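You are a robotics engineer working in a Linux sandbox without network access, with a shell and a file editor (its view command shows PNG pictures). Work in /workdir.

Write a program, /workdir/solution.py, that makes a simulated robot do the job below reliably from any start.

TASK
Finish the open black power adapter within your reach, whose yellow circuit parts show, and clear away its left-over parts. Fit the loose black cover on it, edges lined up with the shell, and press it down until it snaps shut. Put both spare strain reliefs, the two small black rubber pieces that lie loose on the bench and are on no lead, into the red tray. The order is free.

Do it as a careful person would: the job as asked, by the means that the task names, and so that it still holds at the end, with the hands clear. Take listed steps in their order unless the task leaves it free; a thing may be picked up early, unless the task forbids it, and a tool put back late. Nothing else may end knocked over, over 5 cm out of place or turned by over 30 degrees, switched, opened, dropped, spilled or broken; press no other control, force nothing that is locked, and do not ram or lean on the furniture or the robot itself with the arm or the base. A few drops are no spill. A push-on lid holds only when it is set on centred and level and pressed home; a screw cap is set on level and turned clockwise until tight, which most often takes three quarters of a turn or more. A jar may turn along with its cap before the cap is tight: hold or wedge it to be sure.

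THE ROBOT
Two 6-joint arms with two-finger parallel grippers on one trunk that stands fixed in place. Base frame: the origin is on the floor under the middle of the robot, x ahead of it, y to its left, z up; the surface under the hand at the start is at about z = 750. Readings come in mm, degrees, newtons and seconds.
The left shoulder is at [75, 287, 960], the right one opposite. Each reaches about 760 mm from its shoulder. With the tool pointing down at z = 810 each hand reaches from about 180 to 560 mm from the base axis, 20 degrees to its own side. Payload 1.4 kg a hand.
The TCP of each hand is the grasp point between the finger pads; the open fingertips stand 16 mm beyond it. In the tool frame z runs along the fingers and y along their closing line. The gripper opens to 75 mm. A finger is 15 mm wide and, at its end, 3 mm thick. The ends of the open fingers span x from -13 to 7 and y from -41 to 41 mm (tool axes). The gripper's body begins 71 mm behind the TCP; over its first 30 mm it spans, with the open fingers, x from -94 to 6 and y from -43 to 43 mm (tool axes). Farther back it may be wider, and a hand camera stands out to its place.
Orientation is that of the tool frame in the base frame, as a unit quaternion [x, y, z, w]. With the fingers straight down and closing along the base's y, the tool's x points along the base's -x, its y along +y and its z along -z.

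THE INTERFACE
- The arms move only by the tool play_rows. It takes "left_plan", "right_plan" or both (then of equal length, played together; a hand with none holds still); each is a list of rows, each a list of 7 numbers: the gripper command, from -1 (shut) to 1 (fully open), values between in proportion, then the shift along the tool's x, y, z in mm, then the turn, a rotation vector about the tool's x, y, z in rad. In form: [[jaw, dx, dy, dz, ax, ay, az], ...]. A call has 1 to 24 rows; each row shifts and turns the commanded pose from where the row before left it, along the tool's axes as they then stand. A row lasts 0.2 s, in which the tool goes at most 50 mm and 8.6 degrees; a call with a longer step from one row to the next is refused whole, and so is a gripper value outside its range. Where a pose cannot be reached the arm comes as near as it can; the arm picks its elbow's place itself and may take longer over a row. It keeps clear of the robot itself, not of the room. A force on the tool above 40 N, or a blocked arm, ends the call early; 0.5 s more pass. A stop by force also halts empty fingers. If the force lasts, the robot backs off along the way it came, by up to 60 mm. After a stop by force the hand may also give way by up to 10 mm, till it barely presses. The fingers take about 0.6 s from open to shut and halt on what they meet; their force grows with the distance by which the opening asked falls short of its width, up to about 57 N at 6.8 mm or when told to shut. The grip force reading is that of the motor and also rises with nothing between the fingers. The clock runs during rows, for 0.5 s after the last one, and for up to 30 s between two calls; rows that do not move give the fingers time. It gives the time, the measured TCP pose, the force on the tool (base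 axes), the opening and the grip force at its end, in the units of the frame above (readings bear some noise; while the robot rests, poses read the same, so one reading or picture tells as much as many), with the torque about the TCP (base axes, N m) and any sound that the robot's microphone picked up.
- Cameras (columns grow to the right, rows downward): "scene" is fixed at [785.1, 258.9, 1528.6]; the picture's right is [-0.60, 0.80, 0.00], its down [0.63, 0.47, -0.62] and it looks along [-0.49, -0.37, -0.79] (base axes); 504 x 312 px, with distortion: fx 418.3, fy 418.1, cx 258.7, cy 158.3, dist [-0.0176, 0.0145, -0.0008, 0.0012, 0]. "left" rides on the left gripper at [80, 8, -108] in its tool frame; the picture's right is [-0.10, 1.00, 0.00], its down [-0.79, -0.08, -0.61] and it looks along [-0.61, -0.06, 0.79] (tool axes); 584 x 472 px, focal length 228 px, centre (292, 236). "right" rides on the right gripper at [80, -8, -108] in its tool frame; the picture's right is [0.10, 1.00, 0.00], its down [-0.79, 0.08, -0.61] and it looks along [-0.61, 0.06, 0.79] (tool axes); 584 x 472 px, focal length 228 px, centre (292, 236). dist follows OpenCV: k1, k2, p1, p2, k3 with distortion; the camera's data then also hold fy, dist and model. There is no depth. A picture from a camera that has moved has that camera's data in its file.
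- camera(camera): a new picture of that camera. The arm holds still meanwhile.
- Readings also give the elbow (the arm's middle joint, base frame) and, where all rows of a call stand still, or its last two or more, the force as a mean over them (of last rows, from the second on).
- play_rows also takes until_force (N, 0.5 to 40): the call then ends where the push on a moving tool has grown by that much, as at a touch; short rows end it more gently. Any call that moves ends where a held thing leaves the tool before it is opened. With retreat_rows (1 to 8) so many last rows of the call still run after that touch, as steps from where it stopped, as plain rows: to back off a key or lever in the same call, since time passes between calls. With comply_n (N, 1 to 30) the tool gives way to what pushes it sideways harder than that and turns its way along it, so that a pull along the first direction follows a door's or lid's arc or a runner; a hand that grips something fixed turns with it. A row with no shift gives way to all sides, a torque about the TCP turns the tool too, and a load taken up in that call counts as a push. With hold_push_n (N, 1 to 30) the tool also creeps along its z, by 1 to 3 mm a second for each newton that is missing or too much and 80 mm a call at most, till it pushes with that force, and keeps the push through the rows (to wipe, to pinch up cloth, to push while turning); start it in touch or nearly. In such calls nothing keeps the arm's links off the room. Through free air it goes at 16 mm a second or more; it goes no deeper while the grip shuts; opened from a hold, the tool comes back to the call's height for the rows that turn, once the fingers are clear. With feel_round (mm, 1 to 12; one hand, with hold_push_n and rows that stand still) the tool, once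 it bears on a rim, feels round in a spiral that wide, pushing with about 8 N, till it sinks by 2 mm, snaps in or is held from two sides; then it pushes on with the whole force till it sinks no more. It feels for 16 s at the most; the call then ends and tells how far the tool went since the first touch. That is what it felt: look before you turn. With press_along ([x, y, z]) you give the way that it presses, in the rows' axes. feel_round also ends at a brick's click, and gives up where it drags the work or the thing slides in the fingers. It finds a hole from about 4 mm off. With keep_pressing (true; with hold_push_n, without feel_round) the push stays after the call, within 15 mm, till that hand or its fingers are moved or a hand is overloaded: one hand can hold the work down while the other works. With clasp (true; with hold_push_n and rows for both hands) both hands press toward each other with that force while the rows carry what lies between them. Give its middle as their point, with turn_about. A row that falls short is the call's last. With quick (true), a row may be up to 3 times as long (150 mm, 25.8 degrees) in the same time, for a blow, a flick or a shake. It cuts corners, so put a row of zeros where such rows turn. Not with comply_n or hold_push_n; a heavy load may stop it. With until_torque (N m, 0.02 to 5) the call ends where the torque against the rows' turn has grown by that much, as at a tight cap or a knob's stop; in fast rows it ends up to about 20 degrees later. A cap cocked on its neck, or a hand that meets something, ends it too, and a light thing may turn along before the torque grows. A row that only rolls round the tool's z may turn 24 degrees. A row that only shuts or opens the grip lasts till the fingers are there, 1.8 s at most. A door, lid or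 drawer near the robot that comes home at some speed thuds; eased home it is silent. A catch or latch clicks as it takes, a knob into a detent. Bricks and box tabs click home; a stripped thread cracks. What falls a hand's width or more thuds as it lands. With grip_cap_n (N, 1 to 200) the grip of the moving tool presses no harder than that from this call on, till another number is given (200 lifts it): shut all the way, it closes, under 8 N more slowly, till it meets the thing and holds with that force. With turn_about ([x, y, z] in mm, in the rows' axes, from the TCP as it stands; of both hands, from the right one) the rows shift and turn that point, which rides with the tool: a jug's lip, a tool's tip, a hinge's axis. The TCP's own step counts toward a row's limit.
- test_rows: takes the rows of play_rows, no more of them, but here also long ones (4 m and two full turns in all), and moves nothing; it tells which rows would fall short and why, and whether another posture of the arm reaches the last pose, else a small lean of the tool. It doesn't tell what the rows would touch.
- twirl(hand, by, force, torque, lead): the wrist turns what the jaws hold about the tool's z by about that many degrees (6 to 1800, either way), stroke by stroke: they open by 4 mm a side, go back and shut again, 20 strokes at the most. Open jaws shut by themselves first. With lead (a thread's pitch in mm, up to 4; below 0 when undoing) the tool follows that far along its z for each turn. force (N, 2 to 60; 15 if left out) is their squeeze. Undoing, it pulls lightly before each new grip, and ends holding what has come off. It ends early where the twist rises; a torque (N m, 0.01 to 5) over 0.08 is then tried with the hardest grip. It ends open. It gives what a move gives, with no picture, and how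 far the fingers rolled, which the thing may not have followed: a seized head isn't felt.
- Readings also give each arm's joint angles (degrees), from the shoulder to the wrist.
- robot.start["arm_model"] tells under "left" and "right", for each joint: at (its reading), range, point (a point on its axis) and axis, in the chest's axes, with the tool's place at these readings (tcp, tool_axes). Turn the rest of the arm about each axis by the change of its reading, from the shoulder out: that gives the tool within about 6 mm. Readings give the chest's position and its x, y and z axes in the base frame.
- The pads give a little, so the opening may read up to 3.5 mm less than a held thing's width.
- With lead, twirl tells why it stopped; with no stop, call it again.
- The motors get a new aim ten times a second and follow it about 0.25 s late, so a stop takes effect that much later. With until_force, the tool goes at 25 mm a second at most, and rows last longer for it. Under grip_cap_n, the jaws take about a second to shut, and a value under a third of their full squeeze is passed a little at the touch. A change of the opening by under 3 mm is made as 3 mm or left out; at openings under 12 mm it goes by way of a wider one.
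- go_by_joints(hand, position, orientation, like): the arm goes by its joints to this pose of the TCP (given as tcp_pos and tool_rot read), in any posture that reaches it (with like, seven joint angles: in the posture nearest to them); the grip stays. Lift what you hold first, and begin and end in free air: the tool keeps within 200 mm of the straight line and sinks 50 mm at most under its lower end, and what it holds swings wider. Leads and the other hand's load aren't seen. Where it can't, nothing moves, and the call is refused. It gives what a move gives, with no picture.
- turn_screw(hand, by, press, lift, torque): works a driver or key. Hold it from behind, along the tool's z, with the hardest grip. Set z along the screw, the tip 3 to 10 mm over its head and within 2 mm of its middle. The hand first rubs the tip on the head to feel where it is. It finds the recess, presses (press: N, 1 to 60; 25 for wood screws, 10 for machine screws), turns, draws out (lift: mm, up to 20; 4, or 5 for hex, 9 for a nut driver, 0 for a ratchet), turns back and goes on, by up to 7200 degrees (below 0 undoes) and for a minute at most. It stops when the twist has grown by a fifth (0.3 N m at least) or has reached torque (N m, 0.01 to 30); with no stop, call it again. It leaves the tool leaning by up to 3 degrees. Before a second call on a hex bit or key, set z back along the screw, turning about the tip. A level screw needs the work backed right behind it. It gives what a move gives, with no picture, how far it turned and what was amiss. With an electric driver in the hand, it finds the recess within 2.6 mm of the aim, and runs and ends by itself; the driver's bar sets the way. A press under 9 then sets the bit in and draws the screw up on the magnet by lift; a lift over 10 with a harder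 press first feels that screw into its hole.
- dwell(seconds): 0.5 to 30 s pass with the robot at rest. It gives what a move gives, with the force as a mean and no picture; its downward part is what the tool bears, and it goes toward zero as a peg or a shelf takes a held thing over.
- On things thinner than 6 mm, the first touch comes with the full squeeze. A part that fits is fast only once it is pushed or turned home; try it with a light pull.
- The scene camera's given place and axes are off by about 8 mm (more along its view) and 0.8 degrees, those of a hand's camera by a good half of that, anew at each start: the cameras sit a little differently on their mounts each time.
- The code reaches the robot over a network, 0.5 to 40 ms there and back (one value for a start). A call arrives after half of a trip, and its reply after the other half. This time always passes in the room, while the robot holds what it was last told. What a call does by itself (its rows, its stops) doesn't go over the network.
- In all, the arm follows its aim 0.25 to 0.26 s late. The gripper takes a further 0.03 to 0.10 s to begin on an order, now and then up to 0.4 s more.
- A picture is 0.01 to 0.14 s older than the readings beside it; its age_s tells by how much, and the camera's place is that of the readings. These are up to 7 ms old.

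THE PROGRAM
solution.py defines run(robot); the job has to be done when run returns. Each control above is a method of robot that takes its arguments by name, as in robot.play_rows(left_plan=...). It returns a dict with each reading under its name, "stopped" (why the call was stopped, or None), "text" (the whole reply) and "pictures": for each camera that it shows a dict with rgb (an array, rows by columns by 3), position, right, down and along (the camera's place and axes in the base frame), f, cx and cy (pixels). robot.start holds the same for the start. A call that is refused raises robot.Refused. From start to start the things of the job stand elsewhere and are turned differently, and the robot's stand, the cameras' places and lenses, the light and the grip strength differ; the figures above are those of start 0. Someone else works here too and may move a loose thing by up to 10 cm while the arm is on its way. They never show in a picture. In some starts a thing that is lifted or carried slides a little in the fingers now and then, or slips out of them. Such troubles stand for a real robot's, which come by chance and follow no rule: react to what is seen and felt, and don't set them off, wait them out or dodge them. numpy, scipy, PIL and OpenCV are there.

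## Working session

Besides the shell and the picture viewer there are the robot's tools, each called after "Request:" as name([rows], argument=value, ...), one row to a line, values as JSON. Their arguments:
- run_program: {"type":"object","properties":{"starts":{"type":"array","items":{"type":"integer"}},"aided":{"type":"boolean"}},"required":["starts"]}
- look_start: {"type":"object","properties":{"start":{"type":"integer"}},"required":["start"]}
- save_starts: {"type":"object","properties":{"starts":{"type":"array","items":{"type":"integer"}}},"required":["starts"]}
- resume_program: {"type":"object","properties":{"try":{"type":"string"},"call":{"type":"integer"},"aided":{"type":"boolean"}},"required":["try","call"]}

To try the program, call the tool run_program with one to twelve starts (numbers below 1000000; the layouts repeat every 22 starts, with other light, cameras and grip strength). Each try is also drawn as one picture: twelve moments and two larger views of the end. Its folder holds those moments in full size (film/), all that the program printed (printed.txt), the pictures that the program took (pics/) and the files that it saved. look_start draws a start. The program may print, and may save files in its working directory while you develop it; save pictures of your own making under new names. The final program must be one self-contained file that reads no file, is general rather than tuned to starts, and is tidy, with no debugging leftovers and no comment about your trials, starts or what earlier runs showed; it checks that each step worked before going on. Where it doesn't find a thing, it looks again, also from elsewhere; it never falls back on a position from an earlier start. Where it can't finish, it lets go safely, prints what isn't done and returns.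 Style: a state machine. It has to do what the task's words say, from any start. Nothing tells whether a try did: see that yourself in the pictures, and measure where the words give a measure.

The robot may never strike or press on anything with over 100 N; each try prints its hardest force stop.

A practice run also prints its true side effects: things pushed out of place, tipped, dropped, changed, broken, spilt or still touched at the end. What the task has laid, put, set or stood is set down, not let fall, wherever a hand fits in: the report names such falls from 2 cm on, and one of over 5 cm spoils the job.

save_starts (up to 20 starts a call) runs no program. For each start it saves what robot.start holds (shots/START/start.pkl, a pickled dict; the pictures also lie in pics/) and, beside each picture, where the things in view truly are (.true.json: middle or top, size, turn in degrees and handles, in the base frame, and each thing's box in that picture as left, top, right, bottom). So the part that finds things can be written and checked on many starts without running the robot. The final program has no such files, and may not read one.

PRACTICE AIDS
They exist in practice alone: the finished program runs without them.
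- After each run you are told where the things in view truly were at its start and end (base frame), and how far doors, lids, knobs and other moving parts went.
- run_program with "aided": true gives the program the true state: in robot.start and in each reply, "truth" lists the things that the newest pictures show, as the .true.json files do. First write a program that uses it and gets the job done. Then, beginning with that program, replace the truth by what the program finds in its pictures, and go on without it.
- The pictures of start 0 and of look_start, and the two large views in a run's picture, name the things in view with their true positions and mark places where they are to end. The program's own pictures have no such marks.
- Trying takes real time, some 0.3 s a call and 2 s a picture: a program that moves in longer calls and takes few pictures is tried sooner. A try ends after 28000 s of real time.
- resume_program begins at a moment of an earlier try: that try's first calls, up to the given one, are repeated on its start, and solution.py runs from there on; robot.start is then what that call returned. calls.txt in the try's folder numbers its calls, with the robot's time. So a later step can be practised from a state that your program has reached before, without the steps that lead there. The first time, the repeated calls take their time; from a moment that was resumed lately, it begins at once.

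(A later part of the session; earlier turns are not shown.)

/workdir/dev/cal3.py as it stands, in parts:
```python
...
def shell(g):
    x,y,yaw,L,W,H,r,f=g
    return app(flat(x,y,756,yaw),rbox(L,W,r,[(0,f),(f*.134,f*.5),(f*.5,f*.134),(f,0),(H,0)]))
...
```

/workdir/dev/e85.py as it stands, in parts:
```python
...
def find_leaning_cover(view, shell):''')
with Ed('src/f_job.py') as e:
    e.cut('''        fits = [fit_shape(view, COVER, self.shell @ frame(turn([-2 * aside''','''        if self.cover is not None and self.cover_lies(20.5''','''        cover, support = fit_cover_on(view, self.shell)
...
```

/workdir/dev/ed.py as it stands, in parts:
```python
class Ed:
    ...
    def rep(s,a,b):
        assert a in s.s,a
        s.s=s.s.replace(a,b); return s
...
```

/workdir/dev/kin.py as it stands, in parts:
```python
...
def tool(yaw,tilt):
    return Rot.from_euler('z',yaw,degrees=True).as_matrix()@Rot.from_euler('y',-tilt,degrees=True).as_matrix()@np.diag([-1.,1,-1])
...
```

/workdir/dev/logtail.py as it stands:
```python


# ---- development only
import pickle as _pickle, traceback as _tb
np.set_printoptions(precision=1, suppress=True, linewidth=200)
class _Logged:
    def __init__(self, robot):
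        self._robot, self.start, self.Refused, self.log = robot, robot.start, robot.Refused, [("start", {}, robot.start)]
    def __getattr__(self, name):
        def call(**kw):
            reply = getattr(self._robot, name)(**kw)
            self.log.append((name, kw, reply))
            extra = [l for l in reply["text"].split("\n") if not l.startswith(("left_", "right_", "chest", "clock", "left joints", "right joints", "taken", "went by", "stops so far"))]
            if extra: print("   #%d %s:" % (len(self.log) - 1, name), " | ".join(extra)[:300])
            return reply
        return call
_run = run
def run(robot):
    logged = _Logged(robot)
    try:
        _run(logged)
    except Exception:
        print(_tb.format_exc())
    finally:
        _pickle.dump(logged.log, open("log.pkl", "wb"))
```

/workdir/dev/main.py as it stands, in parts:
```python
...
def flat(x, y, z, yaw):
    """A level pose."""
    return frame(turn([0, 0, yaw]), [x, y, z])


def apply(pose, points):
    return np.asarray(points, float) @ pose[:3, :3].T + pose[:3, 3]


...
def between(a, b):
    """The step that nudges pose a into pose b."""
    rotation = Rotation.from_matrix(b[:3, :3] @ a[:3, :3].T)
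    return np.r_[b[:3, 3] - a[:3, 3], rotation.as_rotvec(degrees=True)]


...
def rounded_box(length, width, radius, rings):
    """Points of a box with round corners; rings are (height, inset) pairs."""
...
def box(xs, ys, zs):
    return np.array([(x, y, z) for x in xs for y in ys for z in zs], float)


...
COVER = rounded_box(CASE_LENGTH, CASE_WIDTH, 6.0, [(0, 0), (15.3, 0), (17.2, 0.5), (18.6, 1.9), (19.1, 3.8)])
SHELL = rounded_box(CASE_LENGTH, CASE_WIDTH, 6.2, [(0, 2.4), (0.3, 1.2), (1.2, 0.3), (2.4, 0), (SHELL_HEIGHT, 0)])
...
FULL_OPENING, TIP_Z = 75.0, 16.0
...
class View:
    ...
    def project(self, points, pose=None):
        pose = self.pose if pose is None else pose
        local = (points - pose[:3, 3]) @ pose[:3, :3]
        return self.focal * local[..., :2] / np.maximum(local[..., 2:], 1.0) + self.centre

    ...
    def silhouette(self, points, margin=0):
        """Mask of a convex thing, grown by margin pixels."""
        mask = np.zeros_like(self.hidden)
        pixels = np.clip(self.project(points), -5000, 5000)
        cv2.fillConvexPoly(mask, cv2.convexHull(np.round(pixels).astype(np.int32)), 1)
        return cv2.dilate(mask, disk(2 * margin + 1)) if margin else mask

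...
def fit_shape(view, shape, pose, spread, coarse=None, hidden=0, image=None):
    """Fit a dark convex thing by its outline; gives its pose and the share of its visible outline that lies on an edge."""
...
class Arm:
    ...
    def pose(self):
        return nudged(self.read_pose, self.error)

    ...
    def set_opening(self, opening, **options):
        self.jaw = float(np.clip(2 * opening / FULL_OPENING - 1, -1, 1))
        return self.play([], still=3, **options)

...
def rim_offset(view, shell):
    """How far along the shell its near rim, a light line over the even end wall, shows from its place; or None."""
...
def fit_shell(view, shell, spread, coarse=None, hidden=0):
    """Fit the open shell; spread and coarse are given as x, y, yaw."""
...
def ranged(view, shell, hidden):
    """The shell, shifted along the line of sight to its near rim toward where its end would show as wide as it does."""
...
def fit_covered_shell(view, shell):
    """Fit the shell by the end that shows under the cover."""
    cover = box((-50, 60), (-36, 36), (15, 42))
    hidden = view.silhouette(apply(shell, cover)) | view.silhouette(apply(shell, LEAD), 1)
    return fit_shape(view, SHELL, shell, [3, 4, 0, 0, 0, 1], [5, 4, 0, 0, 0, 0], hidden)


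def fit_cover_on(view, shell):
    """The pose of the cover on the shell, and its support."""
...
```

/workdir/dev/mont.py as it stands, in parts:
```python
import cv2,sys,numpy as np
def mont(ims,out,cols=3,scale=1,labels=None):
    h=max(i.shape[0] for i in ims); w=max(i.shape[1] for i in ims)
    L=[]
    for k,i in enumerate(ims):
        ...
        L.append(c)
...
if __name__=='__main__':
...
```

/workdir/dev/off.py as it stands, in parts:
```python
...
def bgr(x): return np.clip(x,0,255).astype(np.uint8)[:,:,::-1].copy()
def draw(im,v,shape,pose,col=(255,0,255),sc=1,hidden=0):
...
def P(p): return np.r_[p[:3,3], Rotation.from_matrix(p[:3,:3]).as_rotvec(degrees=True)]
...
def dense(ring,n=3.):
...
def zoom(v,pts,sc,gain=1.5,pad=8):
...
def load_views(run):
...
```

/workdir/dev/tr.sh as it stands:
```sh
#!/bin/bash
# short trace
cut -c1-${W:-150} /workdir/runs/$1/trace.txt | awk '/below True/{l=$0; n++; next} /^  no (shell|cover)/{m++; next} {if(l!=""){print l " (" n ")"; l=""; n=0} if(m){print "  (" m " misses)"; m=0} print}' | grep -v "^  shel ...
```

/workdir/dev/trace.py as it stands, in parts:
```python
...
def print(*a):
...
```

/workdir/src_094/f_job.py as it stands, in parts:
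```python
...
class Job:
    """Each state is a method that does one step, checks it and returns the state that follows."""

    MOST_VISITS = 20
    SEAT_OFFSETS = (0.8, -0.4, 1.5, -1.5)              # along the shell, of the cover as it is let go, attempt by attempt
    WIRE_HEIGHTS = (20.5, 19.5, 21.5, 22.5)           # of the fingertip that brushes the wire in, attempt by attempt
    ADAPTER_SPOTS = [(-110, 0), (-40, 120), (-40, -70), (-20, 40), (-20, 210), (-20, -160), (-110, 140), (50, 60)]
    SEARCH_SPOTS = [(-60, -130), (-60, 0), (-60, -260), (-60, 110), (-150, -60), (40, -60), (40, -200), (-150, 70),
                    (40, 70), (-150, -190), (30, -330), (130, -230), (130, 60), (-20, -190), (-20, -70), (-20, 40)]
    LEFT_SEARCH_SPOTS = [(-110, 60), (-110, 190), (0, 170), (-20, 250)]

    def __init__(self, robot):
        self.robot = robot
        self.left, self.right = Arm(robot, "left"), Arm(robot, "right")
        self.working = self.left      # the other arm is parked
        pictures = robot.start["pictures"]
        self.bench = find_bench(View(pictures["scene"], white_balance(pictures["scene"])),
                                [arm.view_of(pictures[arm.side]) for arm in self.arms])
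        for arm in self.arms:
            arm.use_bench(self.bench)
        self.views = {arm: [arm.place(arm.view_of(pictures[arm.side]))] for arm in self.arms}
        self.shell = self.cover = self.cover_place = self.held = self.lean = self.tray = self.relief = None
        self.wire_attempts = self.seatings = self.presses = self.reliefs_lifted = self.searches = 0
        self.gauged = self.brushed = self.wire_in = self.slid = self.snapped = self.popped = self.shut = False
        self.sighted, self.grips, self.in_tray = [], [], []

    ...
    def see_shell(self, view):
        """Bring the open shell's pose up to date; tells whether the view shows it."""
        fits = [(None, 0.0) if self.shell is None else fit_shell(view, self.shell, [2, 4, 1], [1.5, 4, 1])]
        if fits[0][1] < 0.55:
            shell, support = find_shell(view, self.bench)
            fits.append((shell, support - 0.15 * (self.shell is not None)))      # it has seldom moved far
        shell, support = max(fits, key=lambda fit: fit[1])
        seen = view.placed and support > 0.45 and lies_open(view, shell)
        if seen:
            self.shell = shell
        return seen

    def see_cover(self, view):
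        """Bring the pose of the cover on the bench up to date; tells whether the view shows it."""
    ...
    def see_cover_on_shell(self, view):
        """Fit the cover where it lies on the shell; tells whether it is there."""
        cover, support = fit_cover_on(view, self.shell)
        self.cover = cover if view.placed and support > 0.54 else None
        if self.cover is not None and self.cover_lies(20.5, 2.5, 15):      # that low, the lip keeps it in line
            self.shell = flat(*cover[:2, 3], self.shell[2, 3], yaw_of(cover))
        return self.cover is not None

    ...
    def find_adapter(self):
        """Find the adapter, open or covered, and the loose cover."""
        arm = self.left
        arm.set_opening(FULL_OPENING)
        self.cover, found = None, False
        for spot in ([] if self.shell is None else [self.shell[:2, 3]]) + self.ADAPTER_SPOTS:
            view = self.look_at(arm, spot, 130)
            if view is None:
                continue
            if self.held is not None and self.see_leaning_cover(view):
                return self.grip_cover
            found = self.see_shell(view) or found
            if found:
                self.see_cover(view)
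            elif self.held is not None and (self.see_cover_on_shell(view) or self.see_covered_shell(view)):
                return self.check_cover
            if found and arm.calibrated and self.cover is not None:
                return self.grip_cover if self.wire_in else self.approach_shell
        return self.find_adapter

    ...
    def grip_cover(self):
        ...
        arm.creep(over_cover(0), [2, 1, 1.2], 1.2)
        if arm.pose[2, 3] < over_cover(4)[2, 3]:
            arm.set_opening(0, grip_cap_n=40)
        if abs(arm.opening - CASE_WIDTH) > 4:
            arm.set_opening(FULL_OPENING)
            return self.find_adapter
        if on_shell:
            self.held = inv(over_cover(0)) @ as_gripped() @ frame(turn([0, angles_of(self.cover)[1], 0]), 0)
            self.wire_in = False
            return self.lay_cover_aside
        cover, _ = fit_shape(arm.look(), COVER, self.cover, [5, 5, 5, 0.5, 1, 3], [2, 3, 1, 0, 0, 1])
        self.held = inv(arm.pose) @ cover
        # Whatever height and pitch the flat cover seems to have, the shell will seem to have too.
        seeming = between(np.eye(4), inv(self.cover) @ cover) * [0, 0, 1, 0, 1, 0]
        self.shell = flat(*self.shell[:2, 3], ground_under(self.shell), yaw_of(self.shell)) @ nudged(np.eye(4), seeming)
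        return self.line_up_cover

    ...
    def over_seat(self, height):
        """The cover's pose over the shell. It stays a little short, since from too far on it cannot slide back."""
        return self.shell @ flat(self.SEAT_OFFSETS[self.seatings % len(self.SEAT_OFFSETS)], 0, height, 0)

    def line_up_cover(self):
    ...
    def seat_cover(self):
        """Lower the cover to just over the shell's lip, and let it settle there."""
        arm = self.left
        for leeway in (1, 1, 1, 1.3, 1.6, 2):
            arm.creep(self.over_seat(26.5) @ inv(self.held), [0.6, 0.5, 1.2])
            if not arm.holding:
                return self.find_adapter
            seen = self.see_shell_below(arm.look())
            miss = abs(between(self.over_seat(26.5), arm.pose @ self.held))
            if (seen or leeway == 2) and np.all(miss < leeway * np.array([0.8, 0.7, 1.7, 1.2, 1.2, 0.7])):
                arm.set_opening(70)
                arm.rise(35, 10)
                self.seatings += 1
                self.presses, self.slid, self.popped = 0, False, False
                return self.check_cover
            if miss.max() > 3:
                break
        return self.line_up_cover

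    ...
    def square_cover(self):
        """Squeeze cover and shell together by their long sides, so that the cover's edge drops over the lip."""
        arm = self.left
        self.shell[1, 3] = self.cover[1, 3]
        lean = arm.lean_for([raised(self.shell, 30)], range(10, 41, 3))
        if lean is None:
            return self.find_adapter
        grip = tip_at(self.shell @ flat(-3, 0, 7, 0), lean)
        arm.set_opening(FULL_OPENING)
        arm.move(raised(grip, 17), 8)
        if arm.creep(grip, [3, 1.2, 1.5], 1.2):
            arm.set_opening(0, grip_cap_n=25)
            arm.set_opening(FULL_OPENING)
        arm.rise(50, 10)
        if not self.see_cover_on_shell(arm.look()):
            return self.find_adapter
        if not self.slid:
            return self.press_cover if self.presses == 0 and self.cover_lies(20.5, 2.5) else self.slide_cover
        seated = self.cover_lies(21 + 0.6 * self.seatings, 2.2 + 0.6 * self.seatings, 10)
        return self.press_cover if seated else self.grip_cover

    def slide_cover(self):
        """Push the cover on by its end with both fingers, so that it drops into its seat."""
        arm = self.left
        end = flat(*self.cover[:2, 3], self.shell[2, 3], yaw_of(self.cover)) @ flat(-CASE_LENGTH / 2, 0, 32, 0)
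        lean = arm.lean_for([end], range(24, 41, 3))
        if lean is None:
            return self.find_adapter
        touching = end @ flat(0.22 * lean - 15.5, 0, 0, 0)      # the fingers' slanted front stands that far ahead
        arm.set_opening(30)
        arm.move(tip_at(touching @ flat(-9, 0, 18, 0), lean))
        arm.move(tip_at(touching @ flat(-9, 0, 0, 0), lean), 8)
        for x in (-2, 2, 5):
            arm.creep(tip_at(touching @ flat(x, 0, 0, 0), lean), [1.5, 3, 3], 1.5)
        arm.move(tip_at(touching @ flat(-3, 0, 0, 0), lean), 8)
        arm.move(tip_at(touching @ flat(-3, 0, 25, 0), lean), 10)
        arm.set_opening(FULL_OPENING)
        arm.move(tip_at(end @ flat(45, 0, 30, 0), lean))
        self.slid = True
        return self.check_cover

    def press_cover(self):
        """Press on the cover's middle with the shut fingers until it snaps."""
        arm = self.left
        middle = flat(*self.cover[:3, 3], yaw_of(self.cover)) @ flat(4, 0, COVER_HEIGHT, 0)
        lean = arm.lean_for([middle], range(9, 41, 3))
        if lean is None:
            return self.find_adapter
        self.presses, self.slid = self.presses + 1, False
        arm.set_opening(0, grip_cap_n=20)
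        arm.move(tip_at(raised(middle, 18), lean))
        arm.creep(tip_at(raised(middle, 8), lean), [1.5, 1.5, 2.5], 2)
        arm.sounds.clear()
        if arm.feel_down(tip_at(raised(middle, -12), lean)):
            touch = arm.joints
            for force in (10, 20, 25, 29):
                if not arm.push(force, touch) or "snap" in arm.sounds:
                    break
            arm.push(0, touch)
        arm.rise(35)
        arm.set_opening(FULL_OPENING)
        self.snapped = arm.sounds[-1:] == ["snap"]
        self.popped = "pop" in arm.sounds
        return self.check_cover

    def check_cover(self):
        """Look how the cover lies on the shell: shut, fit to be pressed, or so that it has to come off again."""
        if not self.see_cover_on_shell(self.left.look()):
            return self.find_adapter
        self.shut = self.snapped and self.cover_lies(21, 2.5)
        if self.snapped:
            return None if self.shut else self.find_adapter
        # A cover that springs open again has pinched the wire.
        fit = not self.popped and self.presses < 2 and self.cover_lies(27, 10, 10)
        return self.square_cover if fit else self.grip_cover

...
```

```bash
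cd /workdir/dev; python - <<'E'
from ed import Ed
with Ed('src/f_job.py') as e:
    e.rep('''    SEAT_OFFSETS = (0.8, -0.4, 1.5, -1.5)              # along the shell, of the cover as it is let go, attempt by attempt
    WIRE_HEIGHTS = (20.5, 19.5, 21.5, 22.5)           # of the fingertip that brushes the wire in, attempt by attempt
''','''    # Attempt by attempt: where over the shell the cover is let go, and how high the finger brushes the wire in.
    SEAT_OFFSETS = ((0.8, 0.5), (1.3, 0.2), (0.2, 0.8), (1.8, 0.5))
    WIRE_HEIGHTS = (20.5, 19.5, 21.5, 22.5)
''')
    e.rep('''        cover, support = fit_cover_on(view, self.shell)
        self.cover = cover if view.placed and support > 0.54 else None
        if self.cover is not None and self.cover_lies(20.5, 2.5, 15):      # that low, the lip keeps it in line
''','''        shell, support = fit_covered_shell(view, self.shell)
        if view.placed and support > 0.5:
            self.shell = shell
        cover, support = fit_cover_on(view, self.shell)
        self.cover = cover if view.placed and support > 0.54 else None
        if self.cover is not None and self.cover_lies(20.5, 2.5):      # that low, the lip keeps it in line
''')
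    e.rep('''        if seen:
            self.shell = shell
        return seen

    def cover_lies(self, highest, steepest, farthest=4.5):''','''        if seen:
            self.shell = ranged(view, shell, hidden)
        return seen

    def cover_lies(self, highest, steepest, farthest=5.8):''')
    e.rep('''        """The cover's pose over the shell. It stays a little short, since from too far on it cannot slide back."""
        return self.shell @ flat(self.SEAT_OFFSETS[self.seatings % len(self.SEAT_OFFSETS)], 0, height, 0)
''','''        return self.shell @ flat(*self.SEAT_OFFSETS[self.seatings % len(self.SEAT_OFFSETS)], height, 0)
''')
    e.rep('''                self.presses, self.slid, self.popped = 0, False, False
''','''                self.pressed = self.slid = self.popped = False
''')
    e.rep('''        arm.set_opening(FULL_OPENING)
        return self.find_adapter

    def square_cover''','''        arm.set_opening(FULL_OPENING)
        self.wire_in = False
        return self.find_adapter

    def square_cover''')
    e.rep('''            self.wire_in = False
            return self.lay_cover_aside
''','''            return self.lay_cover_aside
''')
    e.rep('''        self.shell[1, 3] = self.cover[1, 3]
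''','')
    e.rep('''        if not self.slid:
            return self.press_cover if self.presses == 0 and self.cover_lies(20.5, 2.5) else self.slide_cover
        seated = self.cover_lies(21 + 0.6 * self.seatings, 2.2 + 0.6 * self.seatings, 10)
        return self.press_cover if seated else self.grip_cover
''','''        leeway = 0.6 * self.seatings * self.slid
        if not self.pressed and self.cover_lies(20.7 + leeway, 2.4 + leeway):
            return self.press_cover
        too_far_on = between(self.shell, self.cover)[4] > 1.8      # then its near end rests on the lead
        return self.grip_cover if self.slid or too_far_on else self.slide_cover
''')
    e.rep('''        self.slid = True
        return self.check_cover
''','''        self.slid, self.pressed = True, False
        return self.check_cover
''')
    e.rep('''        self.presses, self.slid = self.presses + 1, False
''','''        self.pressed = True
''')
    e.rep('''        fit = not self.popped and self.presses < 2 and self.cover_lies(27, 10, 10)
''','''        fit = not self.popped and not (self.pressed and self.slid) and self.cover_lies(27, 10, 10)
''')
    e.rep('''        self.wire_attempts = self.seatings = self.presses = self.reliefs_lifted = self.searches = 0
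        self.gauged = self.brushed = self.wire_in = self.slid = self.snapped = self.popped = self.shut = False
''','''        self.wire_attempts = self.seatings = self.reliefs_lifted = self.searches = 0
        self.gauged = self.brushed = self.wire_in = False
        self.slid = self.pressed = self.snapped = self.popped = self.shut = False
''')
E
cat res.py xp.py xq.py; cat build.sh
```

```text
import glob as _glob
def resumed(robot,run,call=None):
    if call is None:
        clocks={int(l.split()[0]):float(l.split()[1]) for l in open(f'/workdir/runs/{run}/calls.txt') if l[0].isdigit()}
        calls=[int(f.split('state')[-1][:-4]) for f in _glob.glob(f'/workdir/runs/{run}/state*.pkl')]
        call=min(calls,key=lambda c:abs(clocks.get(c,0)-robot.start['clock']))
    name,J,A=_pickle.load(open(f'/workdir/runs/{run}/state{call}.pkl','rb')); print('resumed at',call,name)
    job=Job.__new__(Job); vars(job).update(J); job.robot=robot; arms=[]
    for d in A:
        a=Arm.__new__(Arm); vars(a).update(d); a.robot=robot; arms.append(a)
    job.left,job.right=arms; job.working=arms[J.get('_w','right' if name.endswith(('relief','tray')) else 'left')=='right']; job.grips=J.get('grips',[]); job.views={a:[] for a in arms}
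    return job,getattr(job,name)
def press_test(job,forces=(10,20,25,29),dx=1):
    arm=job.left; robot=job.robot; arm.sounds.clear()
    mid=job.cover@flat(dx,0,19,0); mid=flat(*mid[:3,3],yaw_of(job.cover)); lean=arm.lean_for([mid],range(9,41,3))
    arm.set_opening(0,grip_cap_n=20); arm.move(tip_at(raised(mid,18),lean)); arm.creep(tip_at(raised(mid,8),lean),[1.5,1.5,2.5],2)
    arm.feel_down(tip_at(raised(mid,-12),lean)); touch=arm.joints; arm.look(); print('  touch lean',lean,apply(inv(job.shell)@arm.pose,[6,0,16]),true_rel(job))
    for f in forces:
        r=arm.push(f,touch); robot.camera(camera='left')
        print('  push',f,r,'F',arm.force,arm.sounds,true_rel(job))
        if not r: break
    arm.push(0,touch); arm.rise(35); arm.set_opening(75); job.see_cover_on_shell(arm.look())
def drop(job,y,x=0):
    arm=job.left; arm.rise(45,10); arm.move(job.shell@flat(x,y,45,0)@inv(job.held),15); arm.set_opening(75); arm.rise(30); arm.look(); print('  dropped',true_rel(job))
def run_states(job,state,*ends,most=14):
    for _ in range(most):
        if state is None or state.__name__ in ends: break
        state=state()
    print('  END',state and state.__name__,true_rel(job))
def seat_test(job,x,press=True):
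    job.SEAT_X=x; arm=job.left; state=job.line_up_cover
    while state!=job.check_cover: state=state()
    job.see_cover_on_shell(arm.look())
    if press: press_test(job,(10,20,25))
def _run0(robot):
    Q=open('/workdir/dev/queue.txt').read().split('\n'); open('/workdir/dev/queue.txt','w').write('\n'.join(Q[1:]))
    run,code=Q[0].split(' ',1); print('EXP',Q[0]); job,state=resumed(robot,run); exec(code,globals(),dict(job=job,arm=job.left,state=state,robot=robot))
#!/bin/bash
# build.sh [tail file]
cd /workdir
cat src/[a-h]_*.py > dev/main.py
if [ -n "$1" ]; then cat dev/main.py dev/$1 dev/logtail.py > solution.py; else cp dev/main.py solution.py; fi
python3 -m py_compile solution.py && wc -l solution.py
```

```bash
cd /workdir/dev; ./build.sh trace.py; df -h /workdir | tail -1; free -m | head -2
```

```text
1935 solution.py
/dev/vda        252G   20G   62G  25% /
               total        used        free      shared  buff/cache   available
Mem:            3984         339        2832          13        1046        3644
```

Request:
run_program(starts=[265,276], aided=true)

```text
start 265: the program ran to its end; ended at 1177 s after 1321 calls; force stops 0; side effects: none; picture: runs/095_start265/film.png
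truly, at the start (base frame, mm): closed power adapter middle [524.0, -22.0, 772.0], turned -133.0 degrees; spare strain relief middle [417.0, -7.0, 754.0], turned -98.0 degrees; red reject tray middle [634.0, -153.0, 775.0], turned 42.0 degrees; spare strain relief middle [453.0, -84.0, 760.0], turned 22.0 degrees; white rag middle [256.0, -166.0, 762.0], its own corners [[341.0, -146.0, 760.0], [287.0, -172.0, 753.0], [226.0, -262.0, 758.0], [174.0, -76.0, 742.0]], 49% lying open; output lead middle [455.0, 64.0, 756.0]; strain relief middle [471.0, 6.0, 773.0], turned -133.0 degrees; coiled lead middle [506.0, 144.0, 755.0], turned 47.0 degrees; plug lead middle [531.0, 190.0, 752.0]; adapter cover middle [594.0, 43.0, 765.0], turned -135.0 degrees; white rag middle [401.0, -399.0, 764.0], its own corners [[482.0, -363.0, 755.0], [422.0, -388.0, 751.0], [301.0, -458.0, 753.0], [400.0, -277.0, 751.0]], 40% lying open; barrel plug middle [583.0, 224.0, 755.0], turned -135.0 degrees
truly, at the end (base frame, mm): closed power adapter middle [536.0, -37.0, 772.0], turned -135.0 degrees; spare strain relief middle [616.0, -172.0, 758.0], turned -78.0 degrees; red reject tray middle [639.0, -152.0, 775.0], turned 42.0 degrees; spare strain relief middle [595.0, -162.0, 758.0], turned -76.0 degrees; white rag middle [256.0, -166.0, 762.0], its own corners [[341.0, -146.0, 760.0], [287.0, -172.0, 753.0], [226.0, -262.0, 758.0], [174.0, -76.0, 742.0]], 49% lying open; white rag middle [401.0, -399.0, 764.0], its own corners [[482.0, -363.0, 755.0], [422.0, -388.0, 751.0], [301.0, -458.0, 753.0], [400.0, -277.0, 751.0]], 40% lying open; strain relief middle [484.0, -7.0, 774.0], turned -140.0 degrees; adapter cover middle [536.0, -37.0, 784.0], turned -135.0 degrees; output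 lead middle [466.0, 57.0, 757.0]
truly, parts that move: desk fan speed dial turns from 0 (shut) to 120 (open) degrees: 0 at the start, 0 to 0 on the way, 0 at the end; desk fan vanes turns from 0 (shut) to 180 (open) degrees: -0 at the start, -0 to -0 on the way, -0 at the end
calls 1322 pictures 125

start 276: the program ran to its end; ended at 836 s after 798 calls; force stops 0; side effects: none; picture: runs/095_start276/film.png
truly, at the start (base frame, mm): closed power adapter middle [453.0, 49.0, 772.0], turned -133.0 degrees; spare strain relief middle [396.0, -25.0, 753.0], turned -25.0 degrees; red reject tray middle [557.0, -112.0, 775.0], turned -128.0 degrees; spare strain relief middle [366.0, 14.0, 760.0], turned 119.0 degrees; output lead middle [384.0, 134.0, 756.0]; strain relief middle [400.0, 77.0, 773.0], turned -133.0 degrees; white rag middle [185.0, -96.0, 762.0], its own corners [[270.0, -76.0, 760.0], [216.0, -102.0, 753.0], [155.0, -191.0, 758.0], [103.0, -5.0, 742.0]], 49% lying open; coiled lead middle [436.0, 215.0, 755.0], turned 47.0 degrees; white rag middle [330.0, -329.0, 764.0], its own corners [[411.0, -293.0, 755.0], [351.0, -317.0, 751.0], [230.0, -387.0, 753.0], [329.0, -207.0, 751.0]], 40% lying open; plug lead middle [460.0, 261.0, 752.0]; adapter cover middle [523.0, 113.0, 765.0], turned -135.0 degrees; barrel plug middle [512.0, 295.0, 755.0], turned -135.0 degrees; aluminium profile middle [672.0, -205.0, 770.0], turned -133.0 degrees
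truly, at the end (base frame, mm): closed power adapter middle [460.0, 44.0, 772.0], turned -134.0 degrees; spare strain relief middle [564.0, -103.0, 758.0], turned 23.0 degrees; red reject tray middle [559.0, -112.0, 775.0], turned -128.0 degrees; spare strain relief middle [545.0, -134.0, 758.0], turned 110.0 degrees; white rag middle [330.0, -329.0, 764.0], its own corners [[411.0, -293.0, 755.0], [351.0, -317.0, 751.0], [230.0, -387.0, 753.0], [329.0, -207.0, 751.0]], 40% lying open; white rag middle [185.0, -96.0, 762.0], its own corners [[270.0, -76.0, 760.0], [216.0, -102.0, 753.0], [155.0, -191.0, 758.0], [103.0, -5.0, 742.0]], 49% lying open; plug lead middle [460.0, 261.0, 752.0]; coiled lead middle [436.0, 215.0, 755.0], turned 47.0 degrees; barrel plug middle [512.0, 295.0, 755.0], turned -135.0 degrees; adapter cover middle [460.0, 44.0, 784.0], turned -134.0 degrees; strain relief middle [407.0, 73.0, 773.0], turned -134.0 degrees; output lead middle [389.0, 132.0, 756.0]; aluminium profile middle [672.0, -205.0, 770.0], turned -133.0 degrees
truly, parts that move: desk fan vanes turns from 0 (shut) to 180 (open) degrees: -0 at the start, -0 to -0 on the way, -0 at the end; desk fan speed dial turns from 0 (shut) to 120 (open) degrees: 0 at the start, 0 to 0 on the way, 0 at the end
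calls 799 pictures 132
```

```bash
cd /workdir; for s in 265 276; do W=125 dev/tr.sh 095_start$s 200 | grep -v "refit\|tray\|seeming\|  grip 5" | head -90; done
```

```text
== find_adapter #4
  (2 misses)
== approach_shell #11
== gauge_height #15
  feel True tip z 759.2
  gauge True 2.8
== tuck_wire #27
== tuck_wire #50
== grip_cover #52
== line_up_cover #65
  #99 below True rel [ 0.2  0.4 38.5  0.1 -0.3 -0. ] shell (-17.5 -66.4 754.1 y1.7) (4)
== seat_cover #99
  #112 below True rel [ 1.3  0.3 27.   0.2 -0.5 -0. ] shell (-17.9 -66.1 754.3 y1.7) (1)
== check_cover #114
  #115 on shell [ 2.4  1.5 22.6 -5.7 -2.   0.4] truth [ 0.7  0.7 22.5] yaw -1 tilt 6 | adapter [524.0, -22.0] -133 0
== square_cover #115
  #139 on shell [ 2.5  2.  22.2 -5.1 -2.5  0.9] truth [ 0.7  0.7 23.5] yaw -1 tilt 7 | adapter [523.0, -22.0] -133 0
== slide_cover #139
== check_cover #174
  #175 on shell [ 9.8  1.3 18.3  1.4  2.4  1. ] truth [ 7.7 -2.5 19.5] yaw -2 tilt 3 | adapter [524.0, -23.0] -132 0
== square_cover #175
  #193 on shell [ 9.5  1.4 18.2  0.4  1.3  1. ] truth [ 7.  -1.8 19.5] yaw -2 tilt 1 | adapter [522.0, -25.0] -132 0
== grip_cover #193
  #198 on shell [ 9.5  1.4 18.2  0.   1.4  0.9] truth [ 7.  -1.8 19.5] yaw -2 tilt 1 | adapter [522.0, -25.0] -132 0
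  #200 on shell [10.   1.2 18.6 -0.8  1.5  0.9] truth [ 7.  -1.8 19.5] yaw -2 tilt 1 | adapter [522.0, -25.0] -132 0
== lay_cover_aside #213
  feel True tip z 758.2
== find_adapter #239
== approach_shell #243
== tuck_wire #247
== tuck_wire #277
== tuck_wire #300
== tuck_wire #324
== tuck_wire #346
== grip_cover #348
== line_up_cover #367
  #378 below True rel [ 0.7  0.4 38.8  0.1 -0.4  0.1] shell (-14.0 -67.7 754.0 y-0.1) (3)
== seat_cover #378
  #426 below True rel [ 2.  -0.2 26.6 -0.1 -0.6  0.2] shell (-14.7 -65.2 754.4 y-0.1) (4)
== check_cover #428
  #429 on shell [ 2.4 -0.4 22.3 -0.4 -0.6 -0.4] truth [ 2.1 -0.7 23.5] yaw 0 tilt 1 | adapter [526.0, -24.0] -135 0
== square_cover #429
  #447 on shell [ 2.2 -0.1 22.  -0.2 -1.3 -0.3] truth [ 1.4  0.  23.5] yaw 0 tilt 1 | adapter [526.0, -24.0] -135 0
== slide_cover #447
== check_cover #482
  #483 on shell [ 6.7 -0.4 17.   0.1 -0.3 -0.6] truth [ 6.4 -0.7 17.5] yaw 0 tilt 0 | adapter [526.0, -24.0] -135 0
== square_cover #483
  #497 on shell [ 6.8  0.1 17.  -0.1 -0.4 -0.5] truth [ 7.1  0.  17.5] yaw -1 tilt 0 | adapter [525.0, -25.0] -135 0
== grip_cover #497
  #502 on shell [ 6.7  0.  17.2 -0.2  0.  -0.4] truth [ 7.1  0.  17.5] yaw -1 tilt 0 | adapter [525.0, -25.0] -135 0
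  #504 on shell [ 7.4 -0.1 17.1 -0.6  0.3 -0.8] truth [ 7.1  0.  17.5] yaw -1 tilt 0 | adapter [525.0, -25.0] -135 0
== lay_cover_aside #519
  feel True tip z 767.8
== find_adapter #565
== approach_shell #569
== tuck_wire #573
== grip_cover #575
== line_up_cover #593
  #609 below True rel [ 0.7  0.6 39.4  0.1 -0.5  0. ] shell (-13.9 -67.8 754.0 y-0.4) (2)
== seat_cover #609
  #621 below True rel [-0.2  0.3 26.9  0.  -0.4  0. ] shell (-14.1 -67.3 754.1 y-0.4) (1)
== check_cover #623
  #624 on shell [ 0.1  0.4 21.6 -2.2 -2.8 -0.7] truth [-0.7  0.7 21.5] yaw -1 tilt 4 | adapter [526.0, -25.0] -135 0
== square_cover #624
  #642 on shell [-0.1 -0.2 21.5 -2.7 -3.  -1.1] truth [-1.4  0.  21.5] yaw -1 tilt 4 | adapter [526.0, -25.0] -135 0
== slide_cover #642
== check_cover #678
  #679 on shell [ 1.1 -1.2 21.3 -2.7 -3.2 -2.1] truth [ 0.7 -0.7 22.5] yaw -2 tilt 4 | adapter [529.0, -28.0] -135 0
== square_cover #679
  #694 on shell [ 0.7 -0.1 21.4 -2.6 -2.8 -1.6] truth [ 0.   0.  21.5] yaw -1 tilt 4 | adapter [528.0, -29.0] -135 0
== press_cover #694
  feel True tip z 796.0
   #724 play_rows: stopped in row 5 (left hand): the arm was blocked (hand on something outside); the commanded pose is now t
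== check_cover #728
  #729 on shell [ 0.1 -0.4 21.3 -2.6 -3.1 -1.4] truth [ 0.   0.  21.5] yaw -1 tilt 4 | adapter [532.0, -32.0] -135 0
== grip_cover #729
  #734 on shell [ 0.3 -0.4 21.3 -3.  -3.1 -1.4] truth [ 0.   0.  21.5] yaw -1 tilt 4 | adapter [532.0, -32.0] -135 0
  #736 on shell [ 2.1 -0.4 23.2  0.4 -6.1 -2.2] truth [ 0.   0.  21.5] yaw -1 tilt 4 | adapter [532.0, -32.0] -135 0
== lay_cover_aside #743
  feel True tip z 761.4
== find_adapter #782
== approach_shell #786
== tuck_wire #790
== grip_cover #792
== line_up_cover #822
  #842 below True rel [ 1.8  0.7 38.7  0.1 -0.2  0.2] shell (-3.9 -68.9 753.7 y0.1) (3)
== seat_cover #842
  #857 below True rel [ 1.7  0.4 27.2  0.2 -0.3  0. ] shell (-3.9 -68.7 753.8 y0.1) (1)
== check_cover #859
  #860 on shell [ 2.   2.1 25.   1.3 -6.6  1. ] truth [ 2.1  0.7 23.5] yaw -1 tilt 6 | adapter [532.0, -32.0] -135 0
== find_adapter #4
  (1 misses)
== approach_shell #11
== gauge_height #15
  feel True tip z 758.0
  gauge True 1.8
== tuck_wire #28
== tuck_wire #50
== grip_cover #52
== line_up_cover #68
  #71 below False rel [-4.8 -0.1 41.   0.5  0.5  0.1] shell (-17.8 52.0 753.9 y1.8)
== lay_cover_aside #71
  feel False tip z 759.0
== find_adapter #81
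== approach_shell #85
== tuck_wire #89
== grip_cover #91
== line_up_cover #107
  #110 below False rel [-3.2 -0.5 37.8  0.5  0.6 -0.3] shell (-16.7 53.9 753.9 y2.0)
== lay_cover_aside #110
  feel True tip z 766.1
== find_adapter #122
== approach_shell #126
== tuck_wire #130
== grip_cover #132
== drag_cover #132
  feel True tip z 777.3
== find_adapter #157
== grip_cover #161
== line_up_cover #179
  #182 below False rel [-3.5 -1.5 34.7  0.2  0.1 -0.3] shell (-16.7 52.4 753.9 y1.9)
== lay_cover_aside #182
  feel False tip z 764.2
== find_adapter #199
== approach_shell #203
== tuck_wire #207
== grip_cover #209
== line_up_cover #225
  #228 below False rel [-4.6 -2.1 34.2  0.3  0.4 -0.1] shell (-16.6 53.8 753.8 y1.9)
== lay_cover_aside #228
  feel False tip z 766.7
== find_adapter #248
== approach_shell #252
== tuck_wire #256
== grip_cover #258
== drag_cover #258
  feel True tip z 777.1
== find_adapter #283
== grip_cover #287
== line_up_cover #302
  #343 below True rel [ 1.4  0.3 37.5  0.2 -0.4  0.1] shell (-16.0 52.9 752.8 y1.8) (4)
== seat_cover #343
  #352 below True rel [ 0.6 -0.1 27.2  0.1 -0.3 -0. ] shell (-16.1 53.1 752.7 y1.8) (1)
== check_cover #354
  #355 on shell [-3.6 -1.7 23.  -2.  -2.4 -0.1] truth [ 0.7  0.7 21.5] yaw 0 tilt 4 | adapter [453.0, 49.0] -133 0
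== square_cover #355
  #371 on shell [-3.3 -1.6 22.9 -2.6 -2.9 -0.3] truth [-0.7  0.7 21.5] yaw 0 tilt 4 | adapter [454.0, 49.0] -133 0
== slide_cover #371
== check_cover #403
  #404 on shell [-0.7 -0.5 20.5 -0.4 -0.3 -0.5] truth [ 0.  -0.  19.5] yaw 0 tilt 0 | adapter [460.0, 44.0] -134 0
== square_cover #404
  #419 on shell [-0.  -0.  20.2  0.4 -0.4  0. ] truth [ 0.  -0.  19.5] yaw 0 tilt 0 | adapter [460.0, 44.0] -134 0
== press_cover #419
  feel True tip z 792.7
   #440 play_rows: heard: snap
== check_cover #443
  #444 on shell [ 0.   0.  18.9  0.3 -0.2  0. ] truth [ 0.  -0.  18.5] yaw 0 tilt 0 | adapter [460.0, 44.0] -134 0
== find_relief #452
  relief True (-53.4 -22.1 760.0 y73.3) right
== grip_relief #460
  plan lean 4 open 26 skew 0
  feel True tip z 757.5
  #479 bottom True clear 1.2 in hand [7.1 0.8]
  grip 9.1
== place_relief #481
  feel True tip z 757.0
== find_relief #504
  relief True (-9.7 -30.1 753.0 y101.0) right
== grip_relief #508
  plan lean 0 open 37 skew 80
  feel True tip z 757.8
  #534 bottom True clear 8.1 in hand [7.4 4.8]
  feel True tip z 757.2
  #547 bottom True clear 8.2 in hand [8.7 1.8]
== find_relief #549
  relief True (-9.7 -43.8 753.0 y98.2) right
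== grip_relief #554
  plan lean 0 open 37 skew 81
  feel True tip z 757.9
  #580 bottom True clear 8.2 in hand [7.9 7. ]
```

```bash
cd /workdir; W=125 dev/tr.sh 095_start265 300 | grep -v "refit\|tray\|seeming\|  grip 5" | sed -n '91,135p'; echo; W=125 dev/tr.sh 095_start276 300 | grep -v "refit\|tray\|seeming\|  grip 5" | sed -n '91,150p'; cd dev; cat > t98.py <<'E'
from off import *
ims=[];lab=[]
for a in sys.argv[1:]:
    run,cs=a.split(':'); W={v.call:v for v in load_views(run)}
    for c in cs.split(','):
        v=W[int(c)]; cov=v.tool@v.held
        im,sl=zoom(v,np.r_[apply(cov,box((-56,0),(-36,36),(0,20))),apply(v.shell,box([-62],(-34,34),(0,17)))],3,1.8,4); draw(im,v,COVER,cov,sc=3); draw(im,v,SHELL,v.shell,(0,255,0),sc=3); ims.append(im[sl]); lab.append(c)
        hid=v.silhouette(apply(cov,COVER),2); print(c,'cover %.2f'%fit_shape(v,COVER,cov,np.full(6,.01))[1],'shell %.2f'%fit_shell(v,v.shell,[.3,4,0],[0,4,0],hid)[1],rim_offset(v,v.shell),apply(inv(v.shell),v.pose[:3,3]),P(v.held))
mont(ims,'../view/m.png',3,1.0,lab)
E
python t98.py 095_start276:71,110,182,228,343,352
```

```text
== square_cover #860
  #885 on shell [ 1.9 -0.9 22.7 -0.4 -0.7 -1.6] truth [ 2.1 -0.7 23.5] yaw -1 tilt 1 | adapter [532.0, -32.0] -135 0
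== slide_cover #885
== check_cover #921
  #922 on shell [ 4.5 -2.2 18.9  1.4  2.6 -2.2] truth [ 4.9 -2.1 19.5] yaw -2 tilt 4 | adapter [535.0, -35.0] -135 0
== square_cover #922
  #946 on shell [ 6.8 -0.2 19.6 -1.1  2.9 -4. ] truth [ 5.7 -0.1 19.5] yaw -4 tilt 3 | adapter [534.0, -37.0] -134 0
== grip_cover #946
  #951 on shell [ 6.  -0.4 19.4  0.1  2.8 -4.4] truth [ 5.7 -0.1 19.5] yaw -4 tilt 3 | adapter [534.0, -37.0] -134 0
  #953 on shell None truth [ 5.7 -0.1 19.5] yaw -4 tilt 3 | adapter [534.0, -37.0] -134 0
== find_adapter #953
  (1 misses)
  #957 on shell [ 3.6 -0.6 21.3  1.4  3.3 -3.3] truth [ 5.7 -0.1 19.5] yaw -4 tilt 3 | adapter [534.0, -37.0] -134 0
== check_cover #957
  #958 on shell [ 5.7 -0.3 19.7  0.9  2.8 -3.8] truth [ 5.7 -0.1 19.5] yaw -4 tilt 3 | adapter [534.0, -37.0] -134 0
== grip_cover #958
  #962 on shell [ 6.  -0.4 19.4 -0.2  2.7 -4.4] truth [ 5.7 -0.1 19.5] yaw -4 tilt 3 | adapter [534.0, -37.0] -134 0
  #964 on shell [ 6.2 -0.6 19.7 -0.5  2.8 -4.5] truth [ 5.7 -0.1 19.5] yaw -4 tilt 3 | adapter [534.0, -37.0] -134 0
== lay_cover_aside #984
  creep failed [-1.3 -0.9 -0.5  0.   0.   0.1] F-0.2
  feel True tip z 761.8
== find_adapter #1049
== approach_shell #1053
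== tuck_wire #1057
== grip_cover #1059
== line_up_cover #1082
  #1106 below True rel [ 0.7  0.9 39.8  0.2 -0.5  0.1] shell (0.9 -70.0 753.8 y0.5) (2)
== seat_cover #1106
  #1122 below True rel [ 0.2  0.4 26.1  0.1 -0.2 -0. ] shell (0.8 -69.5 753.9 y0.5) (1)
== check_cover #1124
  #1125 on shell [ 0.   0.  19.9 -2.3  1.9  0. ] truth [ 0.   0.  20.5] yaw 1 tilt 2 | adapter [534.0, -37.0] -135 0
== square_cover #1125
  #1146 on shell [ 0.   0.  19.7 -1.1  2.1  0. ] truth [ 0.7 -0.7 20.5] yaw 0 tilt 2 | adapter [535.0, -36.0] -135 0
== press_cover #1146
  feel True tip z 794.1
   #1182 play_rows: heard: snap
== check_cover #1185
  #1186 on shell [ 0.   0.  17.5  0.3  0.1 -0. ] truth [ 0.   0.  18.5] yaw 0 tilt 0 | adapter [536.0, -37.0] -135 0
== find_relief #1194
  relief True (-102.4 -131.7 754.0 y-139.0) right
== grip_relief #1202
  plan lean 15 open 26 skew -180
  feel True tip z 751.2
  #1236 bottom True clear 1.0 in hand [ 1.5 -0.7]
  grip 9.1

  feel True tip z 756.9
  #594 bottom True clear 8.2 in hand [7.8 2.1]
== find_relief #596
  relief False (-10.6 -54.5 753.0 y98.2) right
   #624 play_rows: right hand out of reach, approached as far as the arm can: row 14 (row 14: the arm would meet the robot's 
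  relief False (1.7 92.3 753.0 y-6.1) left
== find_relief #652
  relief False (-4.6 -57.6 753.0 y-90.6) right
   #679 play_rows: right hand out of reach, approached as far as the arm can: row 14 (row 14: the arm would meet the robot's 
  relief False (0.3 93.8 753.0 y-12.6) left
== find_relief #707
  relief True (0.6 -57.4 753.0 y-104.5) right
== grip_relief #713
  plan lean 0 open 37 skew 100
  feel True tip z 756.1
  #736 bottom True clear -1.7 in hand [5.9 3.2]
  feel True tip z 754.5
  #752 bottom True clear 4.8 in hand [ 5.1 -7.6]
  feel True tip z 753.8
  #771 bottom True clear -1.6 in hand [7.8 4.4]
== place_relief #773
  feel True tip z 760.9
calls 799 pictures 132
71 cover 0.72 shell 0.00 1.3999999999999702 [-103.6   10.   155.5] [  -0.4   -0.    23.8   -0.1 -169.7   -0.3]
110 cover 0.77 shell 0.00 0.09999999999997478 [-102.1    9.3  158. ] [  -0.7   -0.1   28.7    0.5 -170.    -0.7]
182 cover 0.66 shell 0.00 0.29999999999997407 [-102.     9.1  154.6] [   0.2   -0.1   28.7    0.4 -170.4   -0.6]
228 cover 0.69 shell 0.00 -5.500000000000005 [-103.7    8.5  156.4] [  -0.3   -0.1   30.9    0.4 -170.2   -0.3]
343 cover 0.76 shell 1.00 -2.4868995751603507e-14 [-99.6  11.1 148.7] [  -2.3    0.    21.4    0.1 -170.3   -0.3]
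352 cover 0.73 shell 1.00 -2.4868995751603507e-14 [-100.1   11.   138.5] [  -2.3    0.    21.4    0.1 -170.3   -0.3]
```

View /workdir/view/m.png

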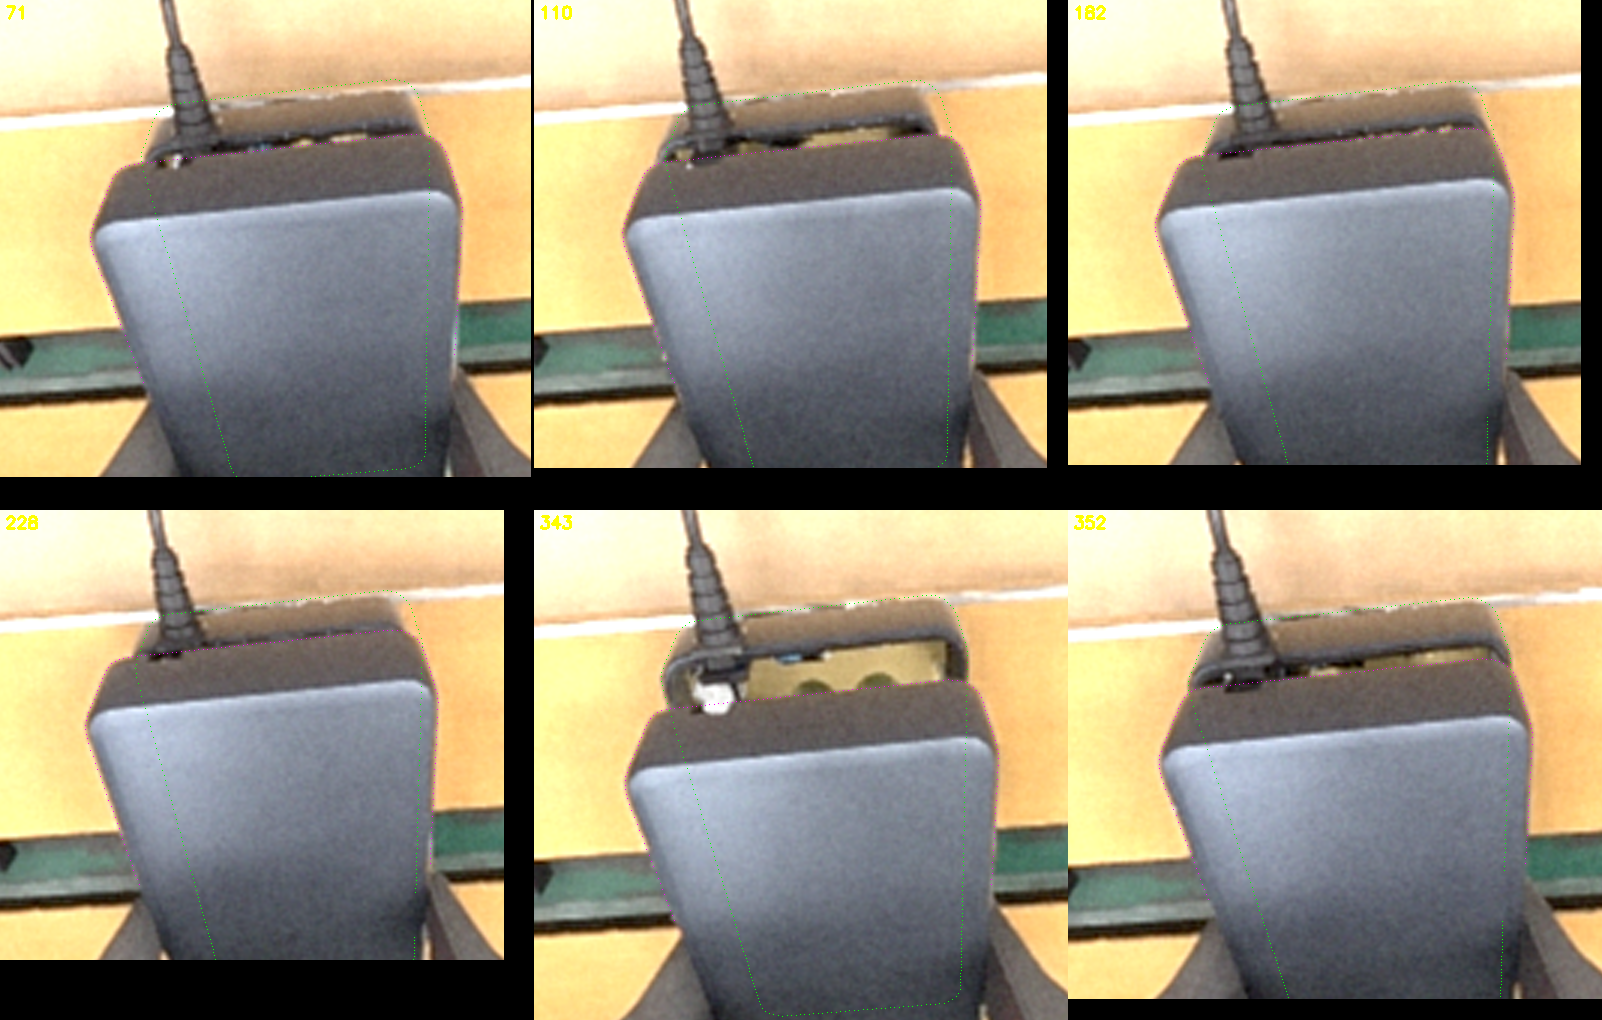

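```bash
cd /workdir/dev; cat > t99.py <<'E'
from off import *
ims=[];lab=[]
for a in sys.argv[1:]:
    run,cs=a.split(':'); W=[v for v in load_views(run) if getattr(v,'shell',None) is not None and v.call<int(cs)]
    for v in (W[-1],W[len(W)//3]):
        sc=7; xs,ys=np.mgrid[-62:62:1/sc,-36:36:1/sc]; px=v.project(apply(v.shell,np.dstack([xs,ys,np.full(xs.shape,23.5)])))
        im=bgr(255*(cv2.remap(v.rgb,np.float32(px[...,0]),np.float32(px[...,1]),cv2.INTER_CUBIC).clip(0)/255*1.3)**.8)
        for p in dense(rounded_box(100,54,4,[(0,0)]),1.5): cv2.circle(im,(int((p[1]+36)*sc),int((p[0]+62)*sc)),1,(255,0,255),-1)
        ims.append(im); lab.append('%d eye %s'%(v.call,np.int32(apply(inv(v.shell),v.pose[:3,3]))))
mont(ims,'../view/m.png',4,0.85,lab)
E
python t99.py 095_start276:53 094_start268:53
```

```text
(no output)
```

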